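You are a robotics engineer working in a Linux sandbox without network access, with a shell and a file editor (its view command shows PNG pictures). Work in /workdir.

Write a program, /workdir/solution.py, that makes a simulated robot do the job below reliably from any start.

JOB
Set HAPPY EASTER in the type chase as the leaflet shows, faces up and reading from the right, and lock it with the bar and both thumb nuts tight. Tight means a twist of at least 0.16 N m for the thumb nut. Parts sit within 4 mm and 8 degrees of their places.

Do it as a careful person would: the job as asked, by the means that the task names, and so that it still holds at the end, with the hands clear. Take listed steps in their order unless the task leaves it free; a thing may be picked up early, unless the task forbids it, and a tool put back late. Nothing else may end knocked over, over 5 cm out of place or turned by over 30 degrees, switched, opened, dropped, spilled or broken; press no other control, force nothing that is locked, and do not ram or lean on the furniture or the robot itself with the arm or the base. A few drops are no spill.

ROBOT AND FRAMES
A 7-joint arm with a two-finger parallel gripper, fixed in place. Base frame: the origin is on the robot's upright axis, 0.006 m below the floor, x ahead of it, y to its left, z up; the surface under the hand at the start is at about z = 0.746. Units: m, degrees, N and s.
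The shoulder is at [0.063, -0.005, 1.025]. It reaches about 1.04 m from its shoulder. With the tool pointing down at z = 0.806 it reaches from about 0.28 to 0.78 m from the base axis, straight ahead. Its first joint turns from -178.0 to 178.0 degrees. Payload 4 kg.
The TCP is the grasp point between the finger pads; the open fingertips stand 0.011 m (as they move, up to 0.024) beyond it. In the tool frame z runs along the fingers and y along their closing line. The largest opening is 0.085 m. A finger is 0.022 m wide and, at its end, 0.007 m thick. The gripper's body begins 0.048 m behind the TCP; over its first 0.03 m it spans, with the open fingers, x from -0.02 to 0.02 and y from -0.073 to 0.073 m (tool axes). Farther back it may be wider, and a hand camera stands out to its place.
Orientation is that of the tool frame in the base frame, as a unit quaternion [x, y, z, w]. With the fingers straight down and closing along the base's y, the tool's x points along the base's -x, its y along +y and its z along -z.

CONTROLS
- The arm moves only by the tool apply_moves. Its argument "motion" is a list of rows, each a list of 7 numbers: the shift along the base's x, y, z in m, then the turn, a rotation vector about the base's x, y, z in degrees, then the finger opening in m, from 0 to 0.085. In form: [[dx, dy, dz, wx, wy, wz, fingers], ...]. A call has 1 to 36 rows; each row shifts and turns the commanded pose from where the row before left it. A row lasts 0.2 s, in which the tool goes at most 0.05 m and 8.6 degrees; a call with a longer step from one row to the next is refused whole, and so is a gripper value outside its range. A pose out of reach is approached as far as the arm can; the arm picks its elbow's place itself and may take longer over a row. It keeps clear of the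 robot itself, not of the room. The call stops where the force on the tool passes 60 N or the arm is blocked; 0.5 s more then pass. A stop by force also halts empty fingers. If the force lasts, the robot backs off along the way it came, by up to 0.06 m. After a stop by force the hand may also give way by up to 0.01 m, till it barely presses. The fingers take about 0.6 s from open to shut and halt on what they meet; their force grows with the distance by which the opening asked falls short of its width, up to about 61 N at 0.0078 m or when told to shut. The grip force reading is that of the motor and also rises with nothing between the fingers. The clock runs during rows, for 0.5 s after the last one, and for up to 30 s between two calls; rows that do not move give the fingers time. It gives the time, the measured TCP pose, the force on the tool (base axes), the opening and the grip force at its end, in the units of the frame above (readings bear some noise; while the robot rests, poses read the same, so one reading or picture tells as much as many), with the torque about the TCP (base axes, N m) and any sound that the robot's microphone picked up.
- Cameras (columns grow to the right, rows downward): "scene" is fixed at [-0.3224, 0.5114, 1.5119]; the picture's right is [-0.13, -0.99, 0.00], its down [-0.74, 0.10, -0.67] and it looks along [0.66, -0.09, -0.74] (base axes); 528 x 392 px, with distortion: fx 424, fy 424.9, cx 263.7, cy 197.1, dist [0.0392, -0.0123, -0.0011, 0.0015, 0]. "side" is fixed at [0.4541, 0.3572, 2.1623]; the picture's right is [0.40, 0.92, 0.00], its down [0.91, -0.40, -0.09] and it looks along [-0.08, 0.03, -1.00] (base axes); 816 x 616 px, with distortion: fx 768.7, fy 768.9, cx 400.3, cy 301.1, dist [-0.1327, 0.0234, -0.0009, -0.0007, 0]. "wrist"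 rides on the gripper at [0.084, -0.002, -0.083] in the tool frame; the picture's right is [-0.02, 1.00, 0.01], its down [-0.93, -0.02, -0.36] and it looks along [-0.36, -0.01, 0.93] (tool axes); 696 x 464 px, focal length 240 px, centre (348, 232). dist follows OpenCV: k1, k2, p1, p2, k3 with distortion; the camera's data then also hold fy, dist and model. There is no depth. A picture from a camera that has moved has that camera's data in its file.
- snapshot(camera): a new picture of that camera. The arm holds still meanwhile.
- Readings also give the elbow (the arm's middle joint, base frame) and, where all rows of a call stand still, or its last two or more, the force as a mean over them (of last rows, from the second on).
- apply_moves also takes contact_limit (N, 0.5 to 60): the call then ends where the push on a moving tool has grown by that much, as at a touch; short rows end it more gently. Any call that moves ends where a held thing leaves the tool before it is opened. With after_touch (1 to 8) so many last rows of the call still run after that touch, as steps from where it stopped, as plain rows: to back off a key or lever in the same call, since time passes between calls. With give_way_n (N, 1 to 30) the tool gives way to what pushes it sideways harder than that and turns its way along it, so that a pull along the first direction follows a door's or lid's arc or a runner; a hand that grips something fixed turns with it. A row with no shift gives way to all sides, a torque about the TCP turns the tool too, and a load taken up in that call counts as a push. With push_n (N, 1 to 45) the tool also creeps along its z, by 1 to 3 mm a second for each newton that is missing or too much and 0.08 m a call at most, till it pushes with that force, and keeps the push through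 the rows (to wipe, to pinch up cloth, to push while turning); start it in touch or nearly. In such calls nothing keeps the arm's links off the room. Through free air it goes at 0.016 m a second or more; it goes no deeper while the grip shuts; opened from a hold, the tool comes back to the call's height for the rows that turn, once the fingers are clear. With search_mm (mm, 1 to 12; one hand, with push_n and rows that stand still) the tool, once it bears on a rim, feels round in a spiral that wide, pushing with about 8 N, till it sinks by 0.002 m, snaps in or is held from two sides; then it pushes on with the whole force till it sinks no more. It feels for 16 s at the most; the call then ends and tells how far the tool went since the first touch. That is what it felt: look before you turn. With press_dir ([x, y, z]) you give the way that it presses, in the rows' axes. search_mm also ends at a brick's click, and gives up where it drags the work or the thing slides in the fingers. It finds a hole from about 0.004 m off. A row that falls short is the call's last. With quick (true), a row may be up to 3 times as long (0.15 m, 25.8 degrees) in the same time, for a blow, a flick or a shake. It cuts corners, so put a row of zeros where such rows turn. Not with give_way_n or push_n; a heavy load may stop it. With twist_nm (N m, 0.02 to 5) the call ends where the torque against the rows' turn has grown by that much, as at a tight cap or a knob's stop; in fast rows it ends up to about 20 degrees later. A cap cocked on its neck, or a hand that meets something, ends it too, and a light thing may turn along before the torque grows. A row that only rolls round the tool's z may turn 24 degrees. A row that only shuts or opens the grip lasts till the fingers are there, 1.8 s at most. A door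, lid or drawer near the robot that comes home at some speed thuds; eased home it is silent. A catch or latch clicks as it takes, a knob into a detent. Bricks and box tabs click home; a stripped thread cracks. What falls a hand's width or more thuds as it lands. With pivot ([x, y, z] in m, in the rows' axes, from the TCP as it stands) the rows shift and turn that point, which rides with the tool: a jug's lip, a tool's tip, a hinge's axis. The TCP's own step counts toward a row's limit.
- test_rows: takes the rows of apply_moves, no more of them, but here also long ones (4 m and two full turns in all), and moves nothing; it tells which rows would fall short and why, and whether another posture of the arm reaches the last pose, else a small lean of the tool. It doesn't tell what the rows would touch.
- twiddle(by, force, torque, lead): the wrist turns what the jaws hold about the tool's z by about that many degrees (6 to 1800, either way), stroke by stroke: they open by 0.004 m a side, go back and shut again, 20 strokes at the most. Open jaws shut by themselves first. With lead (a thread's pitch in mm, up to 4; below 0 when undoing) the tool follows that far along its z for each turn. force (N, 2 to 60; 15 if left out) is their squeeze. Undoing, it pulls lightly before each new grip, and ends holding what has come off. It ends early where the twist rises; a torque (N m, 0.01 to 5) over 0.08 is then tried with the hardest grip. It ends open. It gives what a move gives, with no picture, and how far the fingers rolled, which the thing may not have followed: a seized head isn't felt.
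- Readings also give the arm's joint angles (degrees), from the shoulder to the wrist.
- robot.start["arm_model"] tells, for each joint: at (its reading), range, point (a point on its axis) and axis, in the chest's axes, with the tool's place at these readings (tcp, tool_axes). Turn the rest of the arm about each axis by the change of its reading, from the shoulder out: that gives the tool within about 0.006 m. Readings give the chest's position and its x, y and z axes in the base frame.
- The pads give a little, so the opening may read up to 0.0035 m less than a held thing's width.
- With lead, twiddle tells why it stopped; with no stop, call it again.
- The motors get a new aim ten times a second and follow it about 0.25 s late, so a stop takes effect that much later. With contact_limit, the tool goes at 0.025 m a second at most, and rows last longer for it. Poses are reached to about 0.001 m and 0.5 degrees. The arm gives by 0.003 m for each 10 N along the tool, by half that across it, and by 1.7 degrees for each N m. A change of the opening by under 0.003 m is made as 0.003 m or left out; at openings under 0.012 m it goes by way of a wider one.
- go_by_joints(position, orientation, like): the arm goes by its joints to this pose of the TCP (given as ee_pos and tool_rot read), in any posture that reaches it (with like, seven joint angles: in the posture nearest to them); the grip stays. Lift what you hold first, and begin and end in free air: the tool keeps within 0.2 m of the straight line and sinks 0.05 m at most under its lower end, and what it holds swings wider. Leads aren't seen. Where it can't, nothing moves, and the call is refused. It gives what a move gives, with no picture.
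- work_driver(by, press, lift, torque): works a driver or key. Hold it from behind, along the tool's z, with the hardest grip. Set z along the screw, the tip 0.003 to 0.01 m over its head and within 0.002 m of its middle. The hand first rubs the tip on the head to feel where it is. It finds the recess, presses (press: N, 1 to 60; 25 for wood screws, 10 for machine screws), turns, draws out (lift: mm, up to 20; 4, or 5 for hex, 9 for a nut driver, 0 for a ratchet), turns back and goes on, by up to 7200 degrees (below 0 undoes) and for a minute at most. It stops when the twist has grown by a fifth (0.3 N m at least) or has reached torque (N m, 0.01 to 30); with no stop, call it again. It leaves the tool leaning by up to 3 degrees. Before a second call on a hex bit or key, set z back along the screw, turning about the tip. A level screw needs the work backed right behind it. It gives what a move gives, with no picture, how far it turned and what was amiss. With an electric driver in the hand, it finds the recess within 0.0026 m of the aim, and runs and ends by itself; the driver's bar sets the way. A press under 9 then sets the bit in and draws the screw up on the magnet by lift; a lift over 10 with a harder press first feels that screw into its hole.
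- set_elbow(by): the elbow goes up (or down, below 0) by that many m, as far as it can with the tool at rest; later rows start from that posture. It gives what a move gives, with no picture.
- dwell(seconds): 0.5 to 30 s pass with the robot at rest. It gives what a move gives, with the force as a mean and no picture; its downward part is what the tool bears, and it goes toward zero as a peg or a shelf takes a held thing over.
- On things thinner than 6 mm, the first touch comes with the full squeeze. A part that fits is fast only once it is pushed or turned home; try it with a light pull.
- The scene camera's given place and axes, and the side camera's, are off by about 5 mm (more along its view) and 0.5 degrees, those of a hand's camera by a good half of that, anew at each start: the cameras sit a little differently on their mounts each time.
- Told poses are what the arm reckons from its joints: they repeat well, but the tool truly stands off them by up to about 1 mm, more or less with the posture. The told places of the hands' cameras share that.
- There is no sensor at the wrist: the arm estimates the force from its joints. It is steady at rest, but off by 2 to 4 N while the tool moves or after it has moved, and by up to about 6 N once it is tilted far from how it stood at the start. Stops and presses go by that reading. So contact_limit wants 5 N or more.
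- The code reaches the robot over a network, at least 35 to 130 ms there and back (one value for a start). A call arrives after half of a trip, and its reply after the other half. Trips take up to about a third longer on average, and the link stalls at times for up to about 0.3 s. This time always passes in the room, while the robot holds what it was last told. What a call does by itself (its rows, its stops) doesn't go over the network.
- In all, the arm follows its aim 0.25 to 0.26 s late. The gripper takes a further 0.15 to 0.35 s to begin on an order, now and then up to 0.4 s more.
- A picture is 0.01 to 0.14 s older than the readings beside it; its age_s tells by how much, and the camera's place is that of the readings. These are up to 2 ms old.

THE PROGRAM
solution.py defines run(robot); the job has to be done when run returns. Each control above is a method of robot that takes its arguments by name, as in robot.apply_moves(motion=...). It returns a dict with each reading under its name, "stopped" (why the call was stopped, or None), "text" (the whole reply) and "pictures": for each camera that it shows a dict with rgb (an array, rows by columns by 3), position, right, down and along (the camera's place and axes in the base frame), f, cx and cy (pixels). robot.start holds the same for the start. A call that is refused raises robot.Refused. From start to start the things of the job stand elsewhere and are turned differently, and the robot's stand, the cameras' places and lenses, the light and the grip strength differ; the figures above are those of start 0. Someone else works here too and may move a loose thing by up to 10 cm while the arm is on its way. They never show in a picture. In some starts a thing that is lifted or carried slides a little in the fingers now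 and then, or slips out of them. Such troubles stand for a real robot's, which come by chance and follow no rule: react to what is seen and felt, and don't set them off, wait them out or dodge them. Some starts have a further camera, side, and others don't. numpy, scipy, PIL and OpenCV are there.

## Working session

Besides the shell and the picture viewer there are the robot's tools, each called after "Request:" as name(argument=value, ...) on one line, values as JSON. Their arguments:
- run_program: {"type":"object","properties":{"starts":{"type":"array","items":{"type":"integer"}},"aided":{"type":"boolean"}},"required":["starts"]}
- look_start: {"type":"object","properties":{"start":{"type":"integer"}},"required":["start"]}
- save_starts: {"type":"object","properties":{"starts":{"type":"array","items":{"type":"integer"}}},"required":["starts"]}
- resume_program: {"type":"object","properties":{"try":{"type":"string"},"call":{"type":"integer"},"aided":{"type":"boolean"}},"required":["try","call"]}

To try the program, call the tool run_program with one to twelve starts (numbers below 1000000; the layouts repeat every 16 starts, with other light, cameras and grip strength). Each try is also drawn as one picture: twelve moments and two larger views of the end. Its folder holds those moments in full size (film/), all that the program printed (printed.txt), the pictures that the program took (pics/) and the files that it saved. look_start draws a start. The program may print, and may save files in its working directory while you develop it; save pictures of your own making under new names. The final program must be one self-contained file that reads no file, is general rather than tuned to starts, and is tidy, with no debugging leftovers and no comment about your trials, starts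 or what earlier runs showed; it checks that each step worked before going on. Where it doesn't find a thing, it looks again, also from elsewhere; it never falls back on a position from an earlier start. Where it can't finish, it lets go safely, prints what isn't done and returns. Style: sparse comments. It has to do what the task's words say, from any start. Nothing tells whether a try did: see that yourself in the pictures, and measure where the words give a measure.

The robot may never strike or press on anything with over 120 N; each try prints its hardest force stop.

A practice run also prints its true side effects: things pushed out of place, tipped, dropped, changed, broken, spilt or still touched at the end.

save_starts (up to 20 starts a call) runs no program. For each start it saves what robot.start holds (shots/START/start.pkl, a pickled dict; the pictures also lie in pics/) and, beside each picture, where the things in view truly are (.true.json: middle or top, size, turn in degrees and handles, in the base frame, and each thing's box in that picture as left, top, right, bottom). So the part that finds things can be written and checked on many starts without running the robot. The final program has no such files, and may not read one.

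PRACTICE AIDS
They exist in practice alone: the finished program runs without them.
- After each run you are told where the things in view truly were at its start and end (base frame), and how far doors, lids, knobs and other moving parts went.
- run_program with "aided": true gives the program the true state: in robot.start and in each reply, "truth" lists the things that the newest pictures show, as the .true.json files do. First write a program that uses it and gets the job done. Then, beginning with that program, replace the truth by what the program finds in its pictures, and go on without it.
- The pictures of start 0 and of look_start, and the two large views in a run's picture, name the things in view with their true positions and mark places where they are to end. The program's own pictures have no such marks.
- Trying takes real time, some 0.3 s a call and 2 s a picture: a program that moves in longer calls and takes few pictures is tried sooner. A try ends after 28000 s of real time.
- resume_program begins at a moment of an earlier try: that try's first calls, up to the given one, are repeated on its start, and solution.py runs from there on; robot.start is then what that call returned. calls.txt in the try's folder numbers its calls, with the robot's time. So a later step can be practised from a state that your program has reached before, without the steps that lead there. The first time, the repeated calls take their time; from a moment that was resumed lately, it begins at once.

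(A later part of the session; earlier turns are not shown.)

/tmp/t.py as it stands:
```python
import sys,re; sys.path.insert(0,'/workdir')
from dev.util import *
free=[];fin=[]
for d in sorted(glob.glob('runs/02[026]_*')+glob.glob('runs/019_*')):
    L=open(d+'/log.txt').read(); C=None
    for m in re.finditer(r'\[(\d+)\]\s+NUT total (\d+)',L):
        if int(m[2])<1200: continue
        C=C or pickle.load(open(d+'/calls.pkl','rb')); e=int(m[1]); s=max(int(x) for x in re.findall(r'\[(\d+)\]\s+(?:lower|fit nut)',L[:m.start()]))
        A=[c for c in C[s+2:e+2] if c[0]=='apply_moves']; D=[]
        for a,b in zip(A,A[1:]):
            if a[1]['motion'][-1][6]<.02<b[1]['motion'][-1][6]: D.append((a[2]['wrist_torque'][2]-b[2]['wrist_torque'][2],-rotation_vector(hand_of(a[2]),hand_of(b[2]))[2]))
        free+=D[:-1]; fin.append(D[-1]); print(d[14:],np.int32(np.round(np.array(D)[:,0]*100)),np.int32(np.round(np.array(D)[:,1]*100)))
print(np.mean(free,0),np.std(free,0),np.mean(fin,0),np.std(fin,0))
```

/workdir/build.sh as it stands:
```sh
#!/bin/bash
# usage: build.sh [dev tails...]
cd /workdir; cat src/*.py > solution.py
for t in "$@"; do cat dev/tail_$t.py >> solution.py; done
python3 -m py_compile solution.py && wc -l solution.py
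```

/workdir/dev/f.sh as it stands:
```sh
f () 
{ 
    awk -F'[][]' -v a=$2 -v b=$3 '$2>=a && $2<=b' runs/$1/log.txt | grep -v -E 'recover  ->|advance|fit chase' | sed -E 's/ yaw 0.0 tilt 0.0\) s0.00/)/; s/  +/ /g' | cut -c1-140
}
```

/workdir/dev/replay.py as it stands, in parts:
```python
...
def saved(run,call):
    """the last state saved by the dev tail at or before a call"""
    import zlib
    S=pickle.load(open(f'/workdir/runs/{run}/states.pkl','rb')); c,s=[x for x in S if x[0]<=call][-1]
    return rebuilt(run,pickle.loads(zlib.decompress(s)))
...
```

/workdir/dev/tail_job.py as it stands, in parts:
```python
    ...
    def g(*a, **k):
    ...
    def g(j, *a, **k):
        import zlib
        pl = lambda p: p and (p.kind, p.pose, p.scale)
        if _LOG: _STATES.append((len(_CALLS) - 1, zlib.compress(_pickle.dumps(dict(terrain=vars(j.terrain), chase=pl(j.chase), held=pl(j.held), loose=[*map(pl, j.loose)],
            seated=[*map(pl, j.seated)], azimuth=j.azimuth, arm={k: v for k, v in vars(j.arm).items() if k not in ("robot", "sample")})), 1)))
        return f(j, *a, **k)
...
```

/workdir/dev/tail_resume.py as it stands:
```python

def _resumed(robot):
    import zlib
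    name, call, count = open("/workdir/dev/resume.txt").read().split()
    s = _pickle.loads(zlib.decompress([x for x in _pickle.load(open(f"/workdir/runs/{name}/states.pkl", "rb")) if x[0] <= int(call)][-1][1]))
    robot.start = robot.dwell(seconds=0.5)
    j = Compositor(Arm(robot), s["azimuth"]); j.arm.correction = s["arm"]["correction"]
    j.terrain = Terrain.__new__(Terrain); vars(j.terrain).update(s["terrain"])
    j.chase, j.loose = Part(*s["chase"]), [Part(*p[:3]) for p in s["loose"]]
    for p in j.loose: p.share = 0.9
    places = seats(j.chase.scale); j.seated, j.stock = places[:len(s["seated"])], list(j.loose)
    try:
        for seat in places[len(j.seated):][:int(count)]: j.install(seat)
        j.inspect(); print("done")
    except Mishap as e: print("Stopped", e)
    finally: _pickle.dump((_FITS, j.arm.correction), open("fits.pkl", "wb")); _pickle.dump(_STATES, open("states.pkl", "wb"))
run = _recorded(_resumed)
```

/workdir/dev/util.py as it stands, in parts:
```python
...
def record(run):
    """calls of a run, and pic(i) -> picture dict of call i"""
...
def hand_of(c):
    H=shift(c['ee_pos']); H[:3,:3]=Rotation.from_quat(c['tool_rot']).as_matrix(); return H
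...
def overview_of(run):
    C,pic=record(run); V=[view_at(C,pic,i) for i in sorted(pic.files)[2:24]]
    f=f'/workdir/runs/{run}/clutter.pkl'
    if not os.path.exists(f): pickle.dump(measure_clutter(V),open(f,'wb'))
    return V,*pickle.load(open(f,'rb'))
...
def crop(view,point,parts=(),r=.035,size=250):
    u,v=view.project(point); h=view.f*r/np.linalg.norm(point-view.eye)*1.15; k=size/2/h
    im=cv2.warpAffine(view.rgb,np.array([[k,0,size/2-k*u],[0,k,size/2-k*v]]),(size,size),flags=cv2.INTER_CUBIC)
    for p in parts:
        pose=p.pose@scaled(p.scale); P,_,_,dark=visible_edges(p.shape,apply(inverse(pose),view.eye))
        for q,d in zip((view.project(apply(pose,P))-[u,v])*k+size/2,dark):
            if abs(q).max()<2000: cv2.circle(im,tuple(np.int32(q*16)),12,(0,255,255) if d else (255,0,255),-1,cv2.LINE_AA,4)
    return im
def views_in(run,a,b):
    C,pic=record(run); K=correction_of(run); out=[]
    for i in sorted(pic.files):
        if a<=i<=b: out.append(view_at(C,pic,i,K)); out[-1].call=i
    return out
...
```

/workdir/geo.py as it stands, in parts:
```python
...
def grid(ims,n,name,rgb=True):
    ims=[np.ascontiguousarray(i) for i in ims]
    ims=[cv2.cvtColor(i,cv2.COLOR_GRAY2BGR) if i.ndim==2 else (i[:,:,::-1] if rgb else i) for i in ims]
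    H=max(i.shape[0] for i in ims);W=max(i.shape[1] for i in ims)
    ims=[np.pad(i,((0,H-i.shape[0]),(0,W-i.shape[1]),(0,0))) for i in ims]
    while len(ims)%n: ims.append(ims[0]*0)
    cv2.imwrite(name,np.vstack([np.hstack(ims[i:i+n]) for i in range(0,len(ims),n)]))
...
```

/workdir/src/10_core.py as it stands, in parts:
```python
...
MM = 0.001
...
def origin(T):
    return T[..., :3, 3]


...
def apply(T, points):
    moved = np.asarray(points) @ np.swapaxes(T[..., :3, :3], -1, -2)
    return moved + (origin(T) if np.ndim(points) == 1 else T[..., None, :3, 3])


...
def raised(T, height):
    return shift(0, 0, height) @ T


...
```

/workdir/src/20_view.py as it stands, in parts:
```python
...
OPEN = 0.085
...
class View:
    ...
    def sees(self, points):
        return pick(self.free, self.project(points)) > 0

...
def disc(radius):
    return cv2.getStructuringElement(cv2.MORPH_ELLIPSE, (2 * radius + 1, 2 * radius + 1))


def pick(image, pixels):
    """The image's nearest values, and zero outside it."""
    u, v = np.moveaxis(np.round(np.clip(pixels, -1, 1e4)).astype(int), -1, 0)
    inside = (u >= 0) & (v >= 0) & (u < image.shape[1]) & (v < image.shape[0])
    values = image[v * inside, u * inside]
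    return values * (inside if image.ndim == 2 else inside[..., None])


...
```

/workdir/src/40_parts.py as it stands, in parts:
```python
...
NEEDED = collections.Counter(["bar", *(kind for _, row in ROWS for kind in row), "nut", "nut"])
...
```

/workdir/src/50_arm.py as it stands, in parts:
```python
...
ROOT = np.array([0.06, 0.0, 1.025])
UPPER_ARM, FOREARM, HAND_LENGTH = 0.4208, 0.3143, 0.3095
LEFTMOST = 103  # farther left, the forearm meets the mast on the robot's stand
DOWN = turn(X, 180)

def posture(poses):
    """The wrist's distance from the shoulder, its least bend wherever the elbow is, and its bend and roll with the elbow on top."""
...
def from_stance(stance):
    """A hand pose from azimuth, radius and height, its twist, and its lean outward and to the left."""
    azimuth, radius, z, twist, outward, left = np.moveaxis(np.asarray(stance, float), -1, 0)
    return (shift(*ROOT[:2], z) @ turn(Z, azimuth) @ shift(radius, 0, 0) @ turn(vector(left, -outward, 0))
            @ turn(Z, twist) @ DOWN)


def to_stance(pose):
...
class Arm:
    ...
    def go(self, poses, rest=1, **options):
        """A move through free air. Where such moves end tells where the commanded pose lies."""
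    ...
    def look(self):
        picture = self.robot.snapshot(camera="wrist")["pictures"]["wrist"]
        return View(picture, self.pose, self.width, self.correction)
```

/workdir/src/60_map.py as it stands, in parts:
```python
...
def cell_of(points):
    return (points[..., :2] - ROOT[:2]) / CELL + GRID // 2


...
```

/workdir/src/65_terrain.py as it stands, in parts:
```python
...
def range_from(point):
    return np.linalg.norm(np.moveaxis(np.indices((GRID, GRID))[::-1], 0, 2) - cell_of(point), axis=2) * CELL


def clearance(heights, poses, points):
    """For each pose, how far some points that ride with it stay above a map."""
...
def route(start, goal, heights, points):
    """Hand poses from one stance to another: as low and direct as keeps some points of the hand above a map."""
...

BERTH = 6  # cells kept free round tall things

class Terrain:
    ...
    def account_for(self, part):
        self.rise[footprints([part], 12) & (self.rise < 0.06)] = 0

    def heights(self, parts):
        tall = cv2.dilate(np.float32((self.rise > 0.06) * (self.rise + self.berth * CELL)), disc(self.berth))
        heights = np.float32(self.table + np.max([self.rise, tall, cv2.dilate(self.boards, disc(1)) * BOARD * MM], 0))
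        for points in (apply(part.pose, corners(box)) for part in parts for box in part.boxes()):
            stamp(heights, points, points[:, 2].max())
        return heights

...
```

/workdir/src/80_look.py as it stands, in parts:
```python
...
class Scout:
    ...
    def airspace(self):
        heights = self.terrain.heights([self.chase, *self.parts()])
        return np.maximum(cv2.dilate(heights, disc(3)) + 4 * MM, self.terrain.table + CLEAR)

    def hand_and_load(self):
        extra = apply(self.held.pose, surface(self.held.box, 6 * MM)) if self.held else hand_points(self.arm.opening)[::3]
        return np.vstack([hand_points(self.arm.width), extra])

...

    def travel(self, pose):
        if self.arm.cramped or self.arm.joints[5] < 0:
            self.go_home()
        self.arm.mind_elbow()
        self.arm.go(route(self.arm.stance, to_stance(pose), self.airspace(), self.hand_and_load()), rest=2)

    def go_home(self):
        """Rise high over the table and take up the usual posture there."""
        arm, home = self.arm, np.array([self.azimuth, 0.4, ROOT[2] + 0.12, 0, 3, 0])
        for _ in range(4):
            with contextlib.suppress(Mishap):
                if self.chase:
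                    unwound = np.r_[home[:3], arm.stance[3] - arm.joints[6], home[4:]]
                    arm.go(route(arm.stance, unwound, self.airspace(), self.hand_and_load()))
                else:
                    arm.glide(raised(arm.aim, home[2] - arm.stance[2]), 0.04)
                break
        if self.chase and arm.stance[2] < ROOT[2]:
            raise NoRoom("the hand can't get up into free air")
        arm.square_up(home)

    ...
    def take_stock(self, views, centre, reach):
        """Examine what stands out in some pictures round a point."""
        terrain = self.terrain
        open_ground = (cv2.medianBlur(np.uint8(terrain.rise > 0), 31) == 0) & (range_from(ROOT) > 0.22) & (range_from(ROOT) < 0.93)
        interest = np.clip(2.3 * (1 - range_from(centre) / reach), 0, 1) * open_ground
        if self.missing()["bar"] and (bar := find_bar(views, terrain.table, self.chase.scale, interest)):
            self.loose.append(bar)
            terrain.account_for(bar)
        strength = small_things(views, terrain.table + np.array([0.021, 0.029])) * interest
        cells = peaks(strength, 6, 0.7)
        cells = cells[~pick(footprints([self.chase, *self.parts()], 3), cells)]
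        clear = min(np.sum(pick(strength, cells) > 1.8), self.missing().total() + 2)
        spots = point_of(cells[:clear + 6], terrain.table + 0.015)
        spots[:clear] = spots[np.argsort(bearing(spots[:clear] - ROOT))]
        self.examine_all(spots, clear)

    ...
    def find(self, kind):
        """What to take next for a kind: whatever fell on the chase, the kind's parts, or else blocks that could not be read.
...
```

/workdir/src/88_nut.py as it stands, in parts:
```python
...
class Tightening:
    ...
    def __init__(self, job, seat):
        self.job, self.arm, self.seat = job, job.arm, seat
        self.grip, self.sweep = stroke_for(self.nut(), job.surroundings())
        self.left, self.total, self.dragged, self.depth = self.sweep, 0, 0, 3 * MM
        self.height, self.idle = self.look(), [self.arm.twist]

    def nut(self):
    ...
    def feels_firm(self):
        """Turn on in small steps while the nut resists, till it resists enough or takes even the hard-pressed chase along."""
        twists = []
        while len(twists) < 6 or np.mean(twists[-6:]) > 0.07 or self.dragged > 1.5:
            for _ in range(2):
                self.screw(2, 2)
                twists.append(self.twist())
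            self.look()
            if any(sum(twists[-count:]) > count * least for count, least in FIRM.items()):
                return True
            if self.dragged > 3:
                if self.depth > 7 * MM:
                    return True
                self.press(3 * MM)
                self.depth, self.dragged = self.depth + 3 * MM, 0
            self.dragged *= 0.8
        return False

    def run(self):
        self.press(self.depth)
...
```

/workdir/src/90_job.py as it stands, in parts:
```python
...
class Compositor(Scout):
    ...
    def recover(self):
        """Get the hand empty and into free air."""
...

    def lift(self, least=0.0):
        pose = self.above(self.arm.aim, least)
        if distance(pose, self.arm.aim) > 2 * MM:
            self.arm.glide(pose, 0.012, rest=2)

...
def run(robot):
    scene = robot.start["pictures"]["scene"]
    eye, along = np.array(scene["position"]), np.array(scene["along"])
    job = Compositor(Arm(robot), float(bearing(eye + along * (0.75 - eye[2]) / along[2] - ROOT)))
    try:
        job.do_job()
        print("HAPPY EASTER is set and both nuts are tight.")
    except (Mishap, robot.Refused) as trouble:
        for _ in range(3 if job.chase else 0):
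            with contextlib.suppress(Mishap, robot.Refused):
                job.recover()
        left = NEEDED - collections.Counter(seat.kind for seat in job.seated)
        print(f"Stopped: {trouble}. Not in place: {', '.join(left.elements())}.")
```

```bash
cd /workdir; grep NUT runs/029_start139/log.txt | sed -E 's/\(h[-0-9.]+\)//g' | cut -c380-2200; echo; grep NUT runs/029_start144/log.txt | tail -1 | tail -c 400; python3 - <<'E'
from dev.util import *
C,pic=record('029_start139')
for i in list(range(900,960,3)):
    n,k,r=C[i]
    if n=='apply_moves': print(i,r['width'],r['gripper_force'],r['force'],r['wrist_torque'],np.round(to_stance(hand_of(r))[2:]*[1e3,1,1,1],1))
E
```

```text
4 22 27 10 17 14 20 15 -2 12:17 9S:20 23 31 24 33 12 30 28 9 16 17 15 21 14 3 12:27 25 26 33 33 24 25 17 36 38 5 16 26 11 18 20 0 12:18 12:24 12:22 12:-8 11S:12 17 31 22 17 33 28 37 27 37 26 22 12 11 22 16 23 21 9 12:34 34 28 23 26 19 36 14 L10 22 20 15 11 6 12:4 10S:17 23 19 25 26 25 6 22 22 23 20 9 20 22 15 14 8 9S:17 39 36 20 28 33 25 19 22 27 34 25 24 16 18 11 -4 12:20 12:22 12:23 12:0 11S:1 28 41 48 40 20 33 30 26 18 12 20 20 28 10 8 5 12:8 4S:4 28 27 38 40 26 27 10 6 16 1 12:20 12:34 28 21 26 14 22 4 20 5 10S:-5 34 46 28 38 34 36 37 15 18 23 25 22 20 10 L10 -3 -5 9S:12 36 43 36 16 30 32 23 28 38 28 14 22 15 22 9 16 12:21 12:42 19 18 23 23 32 10 10 15 -1 12 12:23 12:32 37 27 30 15 14 0 14 24 12:7 12:17 12:8 12:4 12:-3 4S:3 38 31 34 48 24 34 27 21 16 26 16 12 19 10 12:-10 5S:12 33 36 27 19 30 11 28 37 27 22 13 28 25 6 23 14 -3 5 11S:22 38 26 36 38 27 25 28 28 12 21 6 17 L4 -5 -4 10S:1 25 27 42 34 39 21 14 17 22 15 30 12 10 16 11 8 12:26 32 D1.2 32 D1.2 43 D1.4 28 D1.4 28 D1.0 33 D1.0 33 22 23 14 15 28 32 7 8 3 12:8 4S:26 36 28 24 16 31 30 32 24 20 23 26 12 14 5 0 3 11S:4 26 43 33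 45 27 31 26 24 23 27 26 12 26 14 -1 3 12:16 6S:13 39 35 39 33 19 25 23 32 12 17 10 21 13 2 12:14 12:38 37 34 36 31 26 24 10 28 11 8 17 9 12:1 7S:3 25 28 28 27 38 28 39 25 L30 11 13 17 8 20 0 12:22 12:32 24 36 28 13 28 24 18 7 7 7 12:8 4S:3 18 D1.8 30 D1.8 25 D1.6 37 D1.6 25 D1.7 31 D1.7 36 D1.1 28 D1.1 30 D1.3 11 D1.3 20 19 23 D1.2 19 D1.2 20 9 3 14 12:23 12:32 37 37 17 17 19 22 11 24 6 9 12:31 41 39 20 33 30 32 20 17 13 18 2 24 12:-1 9S:12 27 28 24 37 31 31

6 17 24 21 25 21 28 21 24 30 14 7 20 8 5 16 12:14 12:35 20 28 11 18 27 19 17 37 20 19 10 3 10 10 12:31 20 20 16 24 25 23 31 35 40 8 23 22 8 12 5 -9 12:8 4S:8 22 35 23 13 22 27 23 11 18 11 25 25 22 15 19 21 14 7 5 10 12:26 15 26 31 8 25 22 9 12 22 22 18 1 12:-3 L0 12:30 20 19 28 22 22 6 7 9 5 14 11S:24 37 23 20 16 22 13 14 23 23 27 26 27 15 5 13 13 0 8 12:34 28 23 14 17 28 31 16 30 15 6 24 17 20 18 16 8 13 -13 7S:12 24 16 33 26 31 28 25 22 26 25 30 16 16 6 10 17 5 9 12:17 12:19 12:20 12:4 11S:15 28 13 35 31 36 30 41 27 20 22 24 3 14 5 12:-4 7S:12 41 28 17 27 30 35 27 22 26 24 26 15 6 7 3 3 L4 4S:3 23 38 39 18 28 13 38 15 25 21 17 37 17 5 19 19 11 19 2 1 8S:23 32 42 31 26 24 25 16 24 28 22 18 13 19 4 12 6 12:24 32 46 33 33 42 28 31 26 L19 L1 12:28 28 33 44 32 31 23 28 15 19 12 16 15 9 10 12:9 4S:17 41 24 18 44 38 22 33 36 32 18 12 22 19 11 6 -4 12:11 4S:26 36 44 39 31 28 37 20 20 20 13 14 9 5 12 12:-5 4S:20 33 30 35 30 35 32 31 28 18 15 21 10 23 5 13 0 11S:10 34 30 28 32 37 54 33 43 L28

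-8(h-0.1) 12:4(h-0.1) 12:-2(h-0.2) 12:-11(h-0.2) L3 12:-19(h0.2) 12:0(h0.1) 12:-13(h0.1) 12:-13(h0.1) L3 12:-17(h-0.2) 12:-10(h-0.2) 12:-13(h-0.2) 12:-28(h-0.3) L0 12:-20(h0.2) 12:-8(h0.2) 12:-12(h0.1) 11:-3(h0.1) L0 12:-14(h-1.8) 12:-2(h-1.9) 12:-12(h-1.9) 12:-34(h-1.9) L0 12:-3(h-2.0) 12:-20(h-2.1) 12:-1(h-2.1) 12:-7(h-2.1) L-1 12:-10(h-2.2) 12:-5(h-2.3) 7S:-28(h-2.3) 6 22 -3 25 21 26 19 60 L67
900 0.0213 31.0 [-1.4, -0.3, 2.4] [-0.05, -0.23, 0.27] [783.4 -52.4   0.4  -0. ]
903 0.0213 30.8 [-2.9, -1.3, 4.3] [-0.09, -0.2, 0.16] [783.2 -56.5   0.2   0.1]
906 0.0213 30.9 [-1.5, -0.8, 4.2] [0.1, -0.18, 0.16] [783.  -60.8   0.1   0.1]
909 0.0213 30.9 [-1.0, -0.9, 4.9] [0.13, -0.26, 0.19] [782.7 -64.9   0.4  -0.1]
912 0.0203 28.4 [-1.4, -0.2, 2.0] [0.02, -0.16, -0.1] [782.2 -79.1   0.3   0.1]
915 0.02 27.4 [-2.7, -1.1, 5.7] [0.16, -0.04, 0.12] [782.1 -84.3   0.2   0.1]
918 0.0203 28.5 [-3.7, -2.2, 6.0] [0.1, -0.26, 0.36] [781.9 -87.9   0.3   0.2]
921 0.0208 29.8 [-3.9, -1.2, 7.0] [0.33, -0.28, 0.19] [781.6 -92.    0.4   0.3]
924 0.0208 30.6 [-1.4, -0.3, 5.4] [0.02, -0.15, 0.11] [781.2 -95.7   0.3   0.4]
927 0.0213 30.8 [-1.6, -0.9, 4.7] [0.09, -0.18, 0.37] [781.  -99.9   0.1  -0.1]
930 0.0213 30.7 [-1.7, -0.9, 4.7] [0.09, -0.08, 0.22] [ 780.8 -103.9    0.2   -0. ]
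933 0.0213 31.2 [-2.3, -0.6, 4.6] [0.01, -0.06, 0.28] [ 780.7 -108.     0.1    0.2]
936 0.0213 31.1 [-1.7, 0.2, 4.3] [0.09, -0.26, 0.06] [ 780.5 -112.4    0.2    0.2]
939 0.0208 30.6 [-2.3, -1.1, 3.9] [-0.11, -0.33, 0.14] [ 780.4 -116.3    0.2    0.1]
942 0.0208 29.2 [-1.2, 0.3, 4.0] [0.01, -0.05, 0.05] [ 780.3 -120.4    0.2    0.2]
945 0.02 27.8 [-3.2, -0.5, 7.3] [0.11, -0.04, 0.22] [ 780.  -131.5    0.2    0.1]
948 0.0203 28.8 [-3.2, -1.0, 7.2] [0.08, -0.2, 0.26] [ 779.7 -135.2    0.4    0.2]
951 0.0208 30.5 [-2.6, -0.6, 6.2] [0.18, -0.14, 0.38] [ 779.2 -139.3    0.5   -0. ]
954 0.0213 30.7 [-2.1, -0.3, 5.0] [0.02, -0.18, 0.25] [ 779.  -143.     0.4    0.2]
957 0.0213 30.0 [-2.9, -0.5, 4.5] [0.18, -0.32, 0.29] [ 778.8 -147.3    0.4    0.2]
```

```bash
cd /workdir; python3 - <<'E'
from dev.util import *
for d in sorted(glob.glob('/workdir/runs/0*_start*')):
    b=os.path.basename(d)
    if '013'<b<'029': continue
    try: C=pickle.load(open(d+'/calls.pkl','rb'))
    except Exception as e: continue
    R=[(k['motion'][-1][6]*1e3,r['width']*1e3,r['gripper_force']) for n,k,r in C if n=='apply_moves' and r['gripper_force']>8]
    if not R: continue
    R=np.array(R); s=R[:,1]-R[:,0]
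    print(b,[(int(v),int(np.median(R[np.round(s)==v,2]))) for v in np.unique(np.round(s))])
E
```

```text
008_start2 [(7, 74), (8, 74), (9, 74)]
009_start2 [(3, 29), (9, 61), (10, 61)]
011_start2 [(9, 75), (10, 75)]
012_start2 [(4, 35), (5, 43), (9, 64), (10, 72), (11, 72)]
029_start135 [(8, 66), (9, 65)]
029_start136 [(8, 56), (9, 64)]
029_start137 [(7, 54), (8, 55), (9, 74)]
029_start139 [(7, 27), (8, 25), (9, 29)]
029_start140 [(8, 40), (9, 33)]
029_start141 [(8, 38), (9, 32), (10, 31)]
029_start142 [(7, 57), (8, 57), (9, 47)]
029_start143 [(8, 51), (9, 52)]
029_start144 [(7, 67), (8, 67), (9, 66)]
029_start150 [(7, 31), (8, 31), (9, 38)]
```

```bash
cd /workdir; python3 - <<'E'
from dev.replay import *
j=saved('029_start144',1153)
print(j.arm.stance,j.arm.width,j.arm.opening,j.terrain.berth)
for op in (j.arm.opening,OPEN):
    j.arm.opening=op
    H=j.airspace(); P=j.hand_and_load()
    for l in (0,.014,.045,.08,.13,.2):
        p=raised(j.arm.pose,l); m=apply(p,P); g=m[:,2]-pick(H,cell_of(m))
        print(op,l,round(g.min(),3),P[g.argmin()],np.round(posture(p)[0],3))
V=overview_of('029_start144')[0]; c=origin(j.arm.pose)
a=hm(j,H,c,100); b=cm(V,j.terrain.table,c,100)
C,pic=record('029_start144')
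grid([a,b,cv2.resize(pic(1153)['rgb'],(570,380))],3,'v/a.jpg')
E
```

```text
[56.7116  0.72    0.8201  9.7452  6.3599  1.1128] 0.0316 0.03221943302512229 6
0.03221943302512229 0 -0.194 [ 0.117  0.033 -0.069] 0.693
0.03221943302512229 0.014 -0.18 [ 0.117  0.033 -0.069] 0.696
0.03221943302512229 0.045 -0.149 [ 0.117  0.033 -0.069] 0.702
0.03221943302512229 0.08 -0.114 [ 0.117  0.033 -0.069] 0.71
0.03221943302512229 0.13 -0.064 [ 0.117  0.033 -0.069] 0.724
0.03221943302512229 0.2 0.006 [ 0.117  0.033 -0.069] 0.75
0.085 0 -0.194 [ 0.117  0.033 -0.069] 0.693
0.085 0.014 -0.18 [ 0.117  0.033 -0.069] 0.696
0.085 0.045 -0.149 [ 0.117  0.033 -0.069] 0.702
0.085 0.08 -0.114 [ 0.117  0.033 -0.069] 0.71
0.085 0.13 -0.064 [ 0.117  0.033 -0.069] 0.724
0.085 0.2 0.006 [ 0.117  0.033 -0.069] 0.75
```

View /workdir/v/a.jpg

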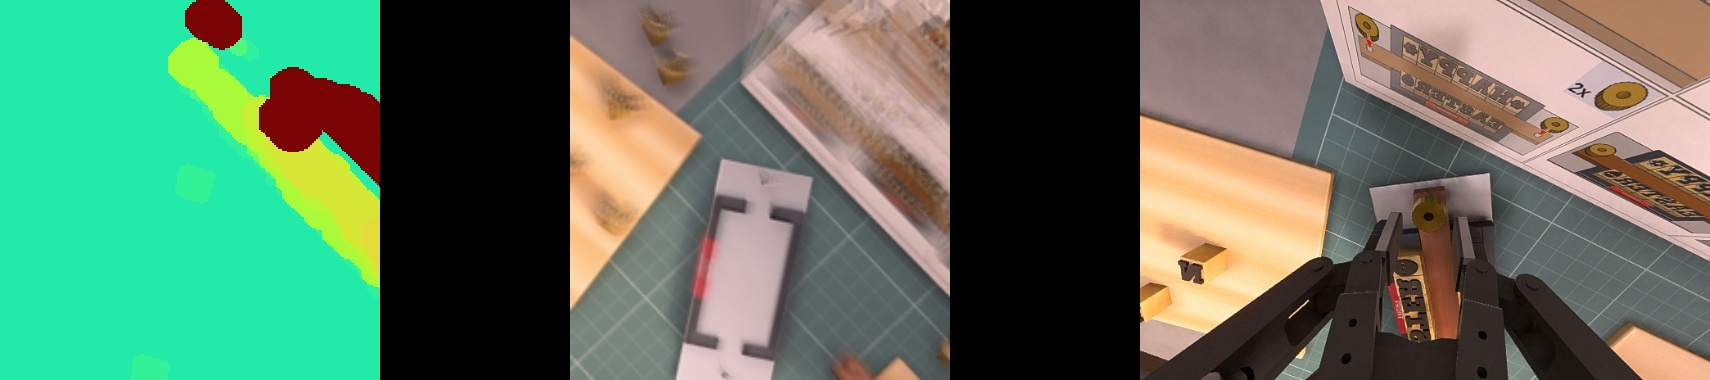

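```bash
cd /workdir; python3 - <<'E'
from dev.ed import *
sub('80','''        self.arm.go(route(self.arm.stance, to_stance(pose), self.airspace(), self.hand_and_load()), rest=2)
''','''        self.arm.go(self.way_to(to_stance(pose)), rest=2)
''',
'''                    unwound = np.r_[home[:3], arm.stance[3] - arm.joints[6], home[4:]]
                    arm.go(route(arm.stance, unwound, self.airspace(), self.hand_and_load()))
''','''                    arm.go(self.way_to(np.r_[home[:3], arm.stance[3] - arm.joints[6], home[4:]]))
''',
'''    def travel(self, pose):
''','''    def way_to(self, stance):
        """A route for the hand; the berth round tall things narrows if it begins or ends within it."""
        heights, points = self.airspace(), self.hand_and_load()
        low, ends = np.minimum(heights, self.terrain.table + TALL + 4 * MM), raised(from_stance([self.arm.stance, stance]), 0.03)
        for _ in range(6):
            if clearance(heights, ends, points).min() < 0:
                heights = np.maximum(cv2.erode(heights, disc(1)), low)
        return route(self.arm.stance, stance, heights, points)

    def travel(self, pose):
''')
sub('65','BERTH = 6  # cells kept free round tall things','TALL, BERTH = 0.06, 6  # so many cells are kept free round tall things',
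'(self.rise < 0.06)] = 0','(self.rise < TALL)] = 0','np.float32((self.rise > 0.06)','np.float32((self.rise > TALL)')
sub('90','''        for _ in range(3 if job.chase else 0):
            with contextlib.suppress(Mishap, robot.Refused):
                job.recover()
        left = NEEDED - collections.Counter(seat.kind for seat in job.seated)
        print(f"Stopped: {trouble}. Not in place: {', '.join(left.elements())}.")
''','''        left = NEEDED - collections.Counter(seat.kind for seat in job.seated)
        print(f"Stopped: {trouble}. Not done: {', '.join(left.elements()) or 'the last check'}.")
    if job.chase:
        job.withdraw()
''',
'''    def lift(self, least=0.0):
''','''    def withdraw(self):
        """Put down whatever is still held and take the hand away from the work."""
        for step in (self.recover, self.recover, self.recover, functools.partial(self.lift, 0.03), self.go_home):
            with contextlib.suppress(Mishap, self.arm.robot.Refused):
                step()

    def lift(self, least=0.0):
''')
sub('88','''        self.height, self.idle = self.look(), [self.arm.twist]
''','''        self.height, self.idle, self.slips = self.look(), [self.arm.twist], 0
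''',
'''        twists = []
''','''        twists, share = [], max(0.85 ** self.slips, 0.5)
''',
'> count * least for count','> count * least * share for count',
'''            self.dragged *= 0.8
        return False
''','''            self.dragged *= 0.8
        self.slips += len(twists) > 8  # it resisted and gave way: the pads may not bear the whole twist
        return False
''')
E
for s in 135 136 137 140 141 142 143 150; do echo == $s; grep -E '!!|overview t|False $|take (block|B|N)' runs/029_start$s/log.txt | grep -v -E 'advance|no place to look' | sed -E 's/  +/ /g' | cut -c1-140 | uniq | tail -12;  grep NUT runs/029_start$s/log.txt | sed -E 's/idle.*(.{48})$/ \1/'; done
```

```text
== 135
[337] !! lower [ 20 560 774 -110 0 0] 0.003831 it does not go down into its place
[537]   NUT total 1943 sweep 312 depth 3.0   12:3(h-0.5) 11S:17(h-0.6) 28 33 44 35 41 40 L45
[702]   NUT total 1934 sweep 312 depth 3.0  (h-0.2) 12:23(h-0.3) 21 10 20 32 37 34 37 37 L36
== 136
[198] !! take P(347.1 -383.5 748.1 yaw -21.2 tilt 0.0) s0.92 grip(c3 w23 r14 lean0) it is not where it was
[523]   NUT total 2434 sweep 312 depth 3.0  :27(h0.1) 12:27(h0.1) 4S:8(h0.0) 32 42 51 59 L46
[757]   NUT total 2456 sweep 192 depth 3.0   47 59 45 32 L24 L0 12:37(h-0.8) 57 59 46 61 L55
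== 137
[144] !! look_at [-32 200 756] a pose is out of reach
[156] !! take bar(521.3 297.5 746.8 yaw -141.2 tilt 11.8) s0.94 grip(c19 w25 r14 lean0) it slid in the fingers
[160] !! set_down [ 57 591 771 143 1 -1] it slid in the fingers
[192] in_place bar(0.0 0.0 0.0 yaw 0.0 tilt 0.0) s0.00 -> False 
[339] !! set_down [ 56 628 767 163 0 0] stopped in row 8: the held thing left the tool; the commanded pose is now the measured one
[340] !! recover it slipped out of the fingers
[746]   NUT total 2664 sweep 312 depth 3.0  .7) 17 9 17 15 11 22 25 32 41 55 25 30 57 43 L34
[872]   NUT total 2638 sweep 312 depth 3.0  7) 12:16(h0.7) 12:23(h0.6) 23 21 39 32 28 57 L59
== 140
[117] in_place bar(0.0 0.0 0.0 yaw 0.0 tilt 0.0) s0.00 -> False 
[460]   NUT total 2234 sweep 312 depth 3.0  10(h0.8) 12:28(h0.8) 34 41 47 45 36 33 30 35 L28
[690]   NUT total 2278 sweep 312 depth 3.0  h-0.6) 12:26(h-0.6) 4S:25(h-0.6) 61 59 62 44 L24
== 141
[157] !! take H(547.9 396.1 735.3 yaw 20.2 tilt 0.0) s0.93 grip(c3 w25 r14 lean0) it is not where it was
[507]   NUT total 2580 sweep 312 depth 3.0  0.4) 12:5(h0.3) 12:16(h0.3) 9 14 14 24 53 46 L43
[691]   NUT total 2586 sweep 312 depth 3.0  3(h-0.7) 4S:2(h-0.7) 25 24 31 24 30 40 38 51 L45
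== 142
[138] !! look_at [-42 198 753] a pose is out of reach
[420] !! look_at [-44 200 753] a pose is out of reach
[684]   NUT total 2589 sweep 312 depth 3.0  37 40 34 53 42 L21 L0 4S:4(h0.5) 47 50 87 70 L52
[883]   NUT total 2584 sweep 312 depth 3.0  (h-0.3) 12:32(h-0.3) 28 32 28 31 55 31 45 52 L45
== 143
[252] take block(662.4 55.4 743.4 yaw 54.3 tilt 90.0) s0.89 grip(c3 w20 r14 lean90) t=482
[326] !! set_down [ 40 591 758 -150 0 0] it slid in the fingers
[359] take block(508.0 387.7 752.3 yaw 179.7 tilt 180.0) s0.90 grip(c19 w17 r14 lean120) t=723
[448] !! set_down [ 33 500 762 -33 -34 23] it slid in the fingers
[731]   NUT total 1940 sweep 312 depth 3.0  h-0.2) 12:12(h-0.3) 12:45(h-0.3) 47 43 34 30 L41
[875]   NUT total 1910 sweep 312 depth 3.0  (h-0.1) 12:2(h-0.2) 8S:-4(h-0.2) 28 23 28 27 L40
== 150
[147] !! take bar(604.5 260.3 756.6 yaw -52.7 tilt 1.2) s0.98 grip(c8 w24 r14 lean0) it slid in the fingers
[374] take block(20.7 635.2 758.5 yaw 69.8 tilt 90.0) s0.82 grip(c5 w24 r14 lean90) t=680
[690]   NUT total 2467 sweep 312 depth 3.0   12:0(h-0.2) 9S:-11(h-0.3) 27 31 34 19 36 57 L48
[814]   NUT total 2470 sweep 312 depth 3.0  11(h0.5) 12:36(h0.5) 34 26 27 26 40 44 38 34 L26
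```

```bash
cd /workdir; . dev/f.sh; f 029_start135 322 375 | cut -c1-110; python3 - <<'E'
from dev.util import *
for r,i in (('029_start137',144),('029_start142',138)):
    C,pic=record(r); t=C[i][2]['text']; print(t[t.find('out of'):][:200], np.round(to_stance(hand_of(C[i][2])),2))
F,K=pickle.load(open('/workdir/runs/029_start135/fits.pkl','rb'))
from dev.replay import *
j=saved('029_start135',337); c=apply(j.chase.pose,np.array([-.045,-.024,.02]))
V=views_in('029_start135',315,365)
grid([crop(v,c,[],.05,280) for v in V if v.sees(c+.02*Z) or 1][:12],6,'v/a.jpg'); print([v.call for v in V])
E
```

```text
[323] fit R ok s0.74 0.82 [ 0.2 0.4 0. 0.3 -0.1 -0.3]
[323] in_place R(-33.1 -23.6 0.0) -> True 
[323] install egg(-51.1 -23.6 0.0) t=577
[323] take egg(580.9 303.3 737.4 yaw -14.5 tilt 0.0) s0.83 grip(c2 w23 r14 lean0) t=577
[325] fit egg ok s0.78 0.87 [-0.5 0.2 -0. -0. -0. -0.2]
[329] held egg s0.72 [-0.2 0.3 0. -0. -0.1 0. ] w22.8
[329] put_in egg(-51.1 -23.6 0.0) t=587
[331] held egg s0.80 [-0. -0. 0. 0. -0. -0.] w22.8
[332] apply_moves ['contact_limit'] row 9: touch [-0.6, -2.1, 2.1] 
[333] apply_moves ['push_n', 'search_mm', 'press_dir'] row 3: it sank and bears again, or is held from two sid
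[334] apply_moves ['contact_limit'] row 4: touch [-1.6, 0.7, -0.1] 
[336] apply_moves ['contact_limit'] row 4: touch [-1.6, 1.4, 1.3] 
[337] !! lower [ 20 560 774 -110 0 0] 0.003831 it does not go down into its place
[339] held egg s0.78 [ 0.2 0.1 0. 0. 0.3 -0. ] w22.8
[339] set_down [ 23 461 768 -3 0 0] t=639
[341] held egg s0.82 [ 0.3 -0.1 0. 0. 0.6 -0.1] w22.8
[348] identify [486 186 742] True -> egg(486.0 186.4 730.3 yaw 20.1 tilt 0.0) s0.87 
[348] take egg(486.0 186.4 730.3 yaw 20.1 tilt 0.0) s0.87 grip(c2 w23 r14 lean0) t=657
[350] fit egg ok s0.91 0.78 [ 0.5 -0.2 0. -0. 0. 0.3]
[354] held egg s0.75 [ 0. 0.3 0. -0. 0.2 0.1] w22.8
[354] put_in egg(-51.1 -23.6 0.0) t=667
[356] held egg s0.70 [-0.3 -0.1 0.1 -0. -0.9 0.1] w22.8
[357] apply_moves ['contact_limit'] row 11: touch [-0.7, -0.8, 1.0] 
[358] apply_moves ['push_n', 'search_mm', 'press_dir'] row 3: it sank and bears again, or is held from two sid
[359] lower [ 20 560 774 -110 0 0] 0.003831 -> None [-0.47 -0.31 -0.57]
[362] fit egg ok s0.82 0.9 [ 0.3 0.1 -0. -0.1 -0.3 0.2]
[362] in_place egg(-51.1 -23.6 0.0) -> True 
[362] inspect t=681
[362] find_chase_again t=681
[372] fit daisy ok s0.82 0.9 [ 0.2 -0.2 0.1 -0.4 -1.6 -0.5]
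[372] in_place daisy(54.7 23.6 0.0) -> True 
[372] fit H ok s0.86 0.84 [ 0.4 0.1 0.1 0.1 -1.2 -0. ]
[372] in_place H(37.6 23.6 0.0) -> True 
[372] fit A ok s0.88 0.93 [-0.2 -0. 0. 0.2 0.6 -0.2]
[372] in_place A(18.2 23.6 0.0) -> True 
[372] fit P ok s0.95 0.93 [-0.2 0.1 0. -0.6 0.6 -0. ]
[372] in_place P(-0.1 23.6 0.0) -> True 
[372] fit P ok s0.93 0.94 [-0.3 0.3 0.1 -0. 0.7 -0.2]
[372] in_place P(-17.4 23.6 0.0) -> True 
[372] fit Y ok s0.93 0.89 [ 0.2 0.5 0.2 -0.1 -0.3 0.6]
[372] in_place Y(-35.4 23.6 0.0) -> True 
[372] fit daisy ok s0.86 0.9 [-0.2 -0.4 0.2 -1.4 0.9 -0.4]
[372] in_place daisy(-52.2 23.6 0.0) -> True 
[372] fit E ok s0.89 0.87 [ 0.2 0.6 0. 0.5 -0.2 0.3]
[372] in_place E(54.0 -23.6 0.0) -> True 
[372] fit A ok s0.85 0.95 [-0.2 -0.8 -0. 0.7 0.4 0. ]
[372] in_place A(36.2 -23.6 0.0) -> True 
[372] fit S ok s0.86 0.89 [-0.7 0.3 -0.1 -0.4 0.9 -0.4]
[372] in_place S(18.6 -23.6 0.0) -> True 
[372] fit T ok s0.95 0.94 [ 0. 0.2 0.1 -0.6 -0.1 0.3]
[372] in_place T(1.5 -23.6 0.0) -> True 
[372] fit E ok s0.92 0.86 [-0.1 0.4 0.4 -0.1 0.4 -0.3]
[372] in_place E(-15.6 -23.6 0.0) -> True 
[372] fit R ok s0.97 0.88 [ 0.1 0.3 0.4 -0. -0.3 -0.1]
[372] in_place R(-33.1 -23.6 0.0) -> True 
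[372] fit egg ok s0.85 0.88 [-0. -0.1 0.3 -0.6 1.1 0.1]
[372] in_place egg(-51.1 -23.6 0.0) -> True 
[372] install nut(95.8 0.0 11.5) t=696
[372] take nut(580.0 -241.6 738.1 yaw -119.5 tilt 0.0) s0.79 grip(c1 w22 r14 lean0) t=696
[374] fit nut ok s0.92 [0.5 0.4 0. 0. 0. 0. ]
out of reach, approached as far as the arm can: row 29 (row 29: the arm would meet the robot's body; short by 0.012 m and 7.0 degrees)
joints allow a turn about the tool's z of: [170.0, -130.0]
chest  [ 99.32   0.28   0.81 128.33   0.28  -0.16]
out of reach, approached as far as the arm can: row 31 (row 31: the arm would meet the robot's body; short by 0.011 m and 4.0 degrees)
joints allow a turn about the tool's z of: [140.0, 0.0]
chest pos [ 96.4    0.25   0.84 106.45   0.46   0.04]
[316, 318, 323, 325, 329, 331, 339, 341, 346, 348, 350, 354, 356, 362, 364]
```

View /workdir/v/a.jpg

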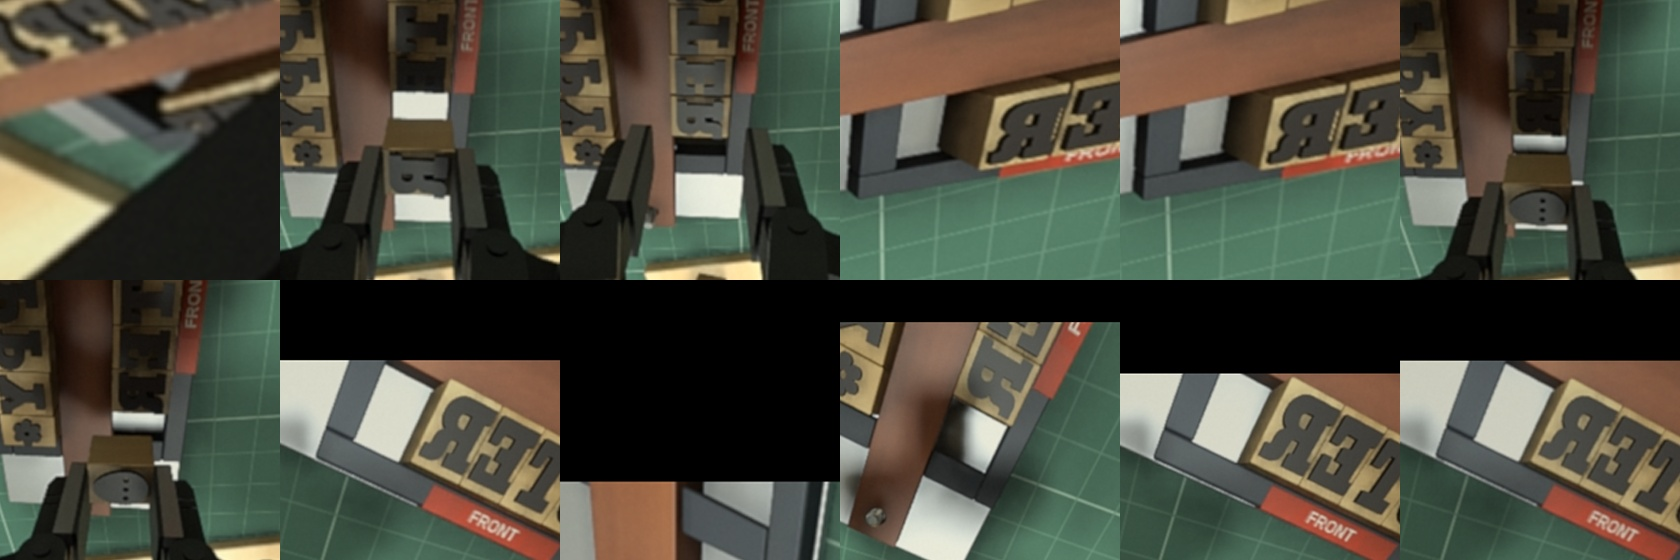

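```bash
cd /workdir; python3 - <<'E'
from dev.ed import *
sub('50',"LEFTMOST = 103  # farther left, the forearm meets the mast on the robot's stand\n","MAST = np.array([-0.09, 0.2])  # on the robot's stand\nLEFTMOST = 103  # farther left, the forearm meets the mast\n")
sub('80','''        open_ground = (cv2.medianBlur(np.uint8(terrain.rise > 0), 31) == 0) & (range_from(ROOT) > 0.22) & (range_from(ROOT) < 0.93)
''','''        in_reach = (range_from(ROOT) > 0.22) & (range_from(ROOT) < 0.93) & (range_from(MAST) > 0.11)
        open_ground = (cv2.medianBlur(np.uint8(terrain.rise > 0), 31) == 0) & in_reach
''')
E
. dev/f.sh; f 029_start137 150 200 | cut -c1-110 | grep -v 'fit '; echo; f 029_start150 141 175 | cut -c1-110| grep -v 'fit '; echo;  f 029_start143 320 400 | cut -c1-110 | grep -v 'fit '
```

```text
[150] identify [268 892 756] False -> None 
[150] take_stock [387 385 759] 0.8 -> None ({'nut': 1}, ['N', 'B'])
[150] install bar(0.0 0.0 0.0) t=326
[150] take bar(521.3 297.5 746.8 yaw -141.2 tilt 11.8) s0.94 grip(c19 w25 r14 lean0) t=326
[156] held bar s0.99 [ 0.8 -0.2 4.1 -0. 1.4 0.2] w24.7
[156] !! take bar(521.3 297.5 746.8 yaw -141.2 tilt 11.8) s0.94 grip(c19 w25 r14 lean0) it slid in the fingers
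[158] held bar s0.90 [-0.1 -0.1 -0.1 -0. 0.6 -0. ] w24.7
[158] set_down [ 57 591 771 143 1 -1] t=344
[160] held bar s1.00 [-0.1 0. -3.4 -0. -2. -0.1] w24.7
[160] !! set_down [ 57 591 771 143 1 -1] it slid in the fingers
[161] held bar s1.00 [-0. 0. -0. 0. 0.2 -0. ] w24.7
[161] set_down [ 57 590 768 -36 0 0] t=350
[163] held bar s1.00 [-0. 0.2 -0.1 0. -0.1 -0. ] w24.7
[176] search [382 496 756] 0.22 t=374
[180] identify [386 446 756] False -> None 
[180] take_stock [382 496 756] 0.22 -> None ({'nut': 1}, ['N', 'B'])
[180] take bar(381.4 495.6 742.0 yaw 20.2 tilt 1.3) s0.93 grip(c10 w25 r14 lean0) t=386
[186] held bar s0.98 [-0.4 -0.3 0.1 -0. 0.2 0.1] w24.7
[186] put_in bar(0.0 0.0 0.0) t=400
[188] held bar s1.00 [ 0.3 0. 0.1 0. -0.3 0. ] w24.7
[189] lower [ 49 504 774 149 0 0] 0.004121 -> None [-0.14 0.03 0.67]
[192] in_place bar(0.0 0.0 0.0) -> False 
[192] find_chase_again t=409

[141] identify [882 322 763] False -> None 
[141] take_stock [342 381 765] 0.8 -> None ({'A': 1}, ['N', 'B', 'block'])
[141] install bar(0.0 0.0 0.0) t=262
[141] take bar(604.5 260.3 756.6 yaw -52.7 tilt 1.2) s0.98 grip(c8 w24 r14 lean0) t=262
[147] held bar s0.98 [12.8 0.4 2.4 0. 0.5 0. ] w24.5
[147] !! take bar(604.5 260.3 756.6 yaw -52.7 tilt 1.2) s0.98 grip(c8 w24 r14 lean0) it slid in the fingers
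[149] held bar s0.99 [-0. -0.3 -0.1 -0. 0. -0. ] w24.5
[149] set_down [ 65 473 776 -5 0 0] t=277
[151] held bar s1.00 [ 0. -0.4 -0.2 -0. 0.2 -0.1] w24.5
[163] set_elbow ['by'] None [-0.3, -2.1, -1.6] 
[165] search [262 443 763] 0.22 t=300
[166] set_elbow ['by'] None [0.7, -0.2, -1.5] 
[170] identify [372 548 763] False -> None 
[170] identify [354 558 763] False -> None 
[172] !! look_at [301 598 760] there is no place to look from

[323] held P s0.81 [-0.7 0. -0.1 0. 0.3 -0. ] w17.6
[323] set_down [ 40 591 758 -150 0 0] t=643
[326] held P s0.84 [-0.3 -0. 3.5 -0. 0.1 0.1] w17.6
[326] !! set_down [ 40 591 758 -150 0 0] it slid in the fingers
[328] held P s0.80 [-0.4 -0. -0.1 -0. -0. 0. ] w17.6
[328] set_down [ 40 592 761 49 0 0] t=655
[330] held P s0.87 [ 0.2 0.2 -0. 0. -0.3 0. ] w17.6
[345] identify [508 387 743] True -> block(508.0 387.7 752.3 yaw 179.7 tilt 180.0) s0.90 
[345] take P(141.5 455.9 741.3 yaw -88.7 tilt 0.0) s0.95 grip(c2 w23 r14 lean0) t=687
[351] held P s0.78 [-0. -0. 0. -0. -0.9 0. ] w23.2
[351] put_in P(-0.1 24.0 0.0) t=711
[352] set_elbow ['by'] None [-0.2, 0.3, 1.1] 
[354] held P s0.74 [-0.2 0.1 0. -0. 0.1 0. ] w23.2
[355] lower [ 47 486 776 35 0 0] 0.0039 -> None [ 0.01 -0.29 -0.18]
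[359] in_place P(-0.1 24.0 0.0) -> True 
[359] install P(-17.7 24.0 0.0) t=723
[359] take block(508.0 387.7 752.3 yaw 179.7 tilt 180.0) s0.90 grip(c19 w17 r14 lean120) t=723
[365] held block s1.00 [-0.1 -0. -0. 0. 0.4 -0. ] w17.6
[365] set_down [ 36 513 759 -126 12 16] t=734
[367] held block s1.00 [-0. -0. 0. 0. -0.4 -0. ] w17.6
[378] identify [472 320 746] True -> P(471.9 328.1 743.9 yaw 179.3 tilt 90.0) s0.84 
[378] take P(471.9 328.1 743.9 yaw 179.3 tilt 90.0) s0.84 grip(c11 w18 r14 lean68) t=759
[384] held P s0.61 [0.1 0.1 0.1 0. 0.7 0. ] w17.6
[384] set_down [ 44 586 757 -54 34 -47] t=769
[386] held P s1.00 [-0.4 -0.2 -0. -0. -0. -0.1] w17.6
[393] identify [502 404 746] True -> P(501.1 403.8 732.3 yaw -100.2 tilt 0.0) s0.94 
[393] take P(501.1 403.8 732.3 yaw -100.2 tilt 0.0) s0.94 grip(c2 w23 r14 lean0) t=785
[399] held P s0.78 [-0.3 -0. -0. 0. 0.1 -0. ] w23.2
[399] put_in P(-17.7 24.0 0.0) t=795
```

```bash
cd /workdir; grep -E 'install nut' runs/029_start139/log.txt; sed -i 's/j.inspect(); print("done")/j.inspect(); print("done"); j.withdraw()/' dev/tail_resume.py; echo '029_start144 1153 0' > dev/resume.txt; ./build.sh log job resume
```

```text
[341] install nut(93.6 0.0 11.2 yaw 0.0 tilt 0.0) s0.00 t=575
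[1384] install nut(-93.6 0.0 11.2 yaw 0.0 tilt 0.0) s0.00 t=1581
2125 solution.py
```

Request:
resume_program(try="029_start144", call=1153)

```text
start 144: the program ran to its end; ended at 1777 s after 15 calls; force stops 0; side effects: none; picture: runs/030_start144/film.png
truly, at the start (base frame, m): type chase middle [0.435, 0.503, 0.76], turned -102.0 degrees; daisy ornament block middle [0.255, 0.823, 0.758], turned -58.0 degrees; letter h block middle [0.304, 0.679, 0.766], turned 99.0 degrees; letter a block middle [0.575, 0.123, 0.766], turned 1.0 degrees; letter p block middle [0.522, 0.217, 0.766], turned 17.0 degrees; letter p block middle [0.129, 0.695, 0.766], turned 30.0 degrees; letter y block middle [0.297, 0.563, 0.766], turned -39.0 degrees; daisy ornament block middle [0.652, 0.426, 0.758], turned -43.0 degrees; letter e block middle [0.341, 0.763, 0.758], turned 29.0 degrees; letter a block middle [0.697, 0.343, 0.758], turned -67.0 degrees; letter s block middle [0.022, 0.643, 0.758], turned 115.0 degrees; letter t block middle [0.419, 0.186, 0.758], turned -70.0 degrees; letter e block middle [0.214, 0.589, 0.766], turned 31.0 degrees; letter r block middle [0.456, 0.153, 0.758], turned 32.0 degrees; egg ornament block middle [0.359, 0.72, 0.758], turned 111.0 degrees; lock bar middle [0.605, 0.324, 0.76], turned 128.0 degrees
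truly, at the end (base frame, m): type chase middle [0.436, 0.504, 0.76], turned -102.0 degrees; daisy ornament block middle [0.472, 0.554, 0.763], turned -102.0 degrees; letter h block middle [0.452, 0.46, 0.763], turned -102.0 degrees; letter a block middle [0.456, 0.48, 0.763], turned -102.0 degrees; letter p block middle [0.46, 0.499, 0.763], turned -102.0 degrees; letter p block middle [0.464, 0.517, 0.763], turned -102.0 degrees; letter y block middle [0.468, 0.536, 0.763], turned -102.0 degrees; daisy ornament block middle [0.448, 0.442, 0.763], turned 78.0 degrees; letter e block middle [0.414, 0.526, 0.763], turned -102.0 degrees; letter a block middle [0.403, 0.472, 0.763], turned -102.0 degrees; letter s block middle [0.406, 0.49, 0.763], turned -102.0 degrees; letter t block middle [0.41, 0.508, 0.763], turned -102.0 degrees; letter e block middle [0.399, 0.453, 0.763], turned -102.0 degrees; letter r block middle [0.418, 0.545, 0.763], turned -102.0 degrees; egg ornament block middle [0.422, 0.564, 0.763], turned -103.0 degrees; lock bar middle [0.436, 0.503, 0.757], turned 78.0 degrees
done
```

```bash
cd /workdir; echo '029_start139 341 2' > dev/resume.txt; ./build.sh log job resume
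```

```text
2125 solution.py
```

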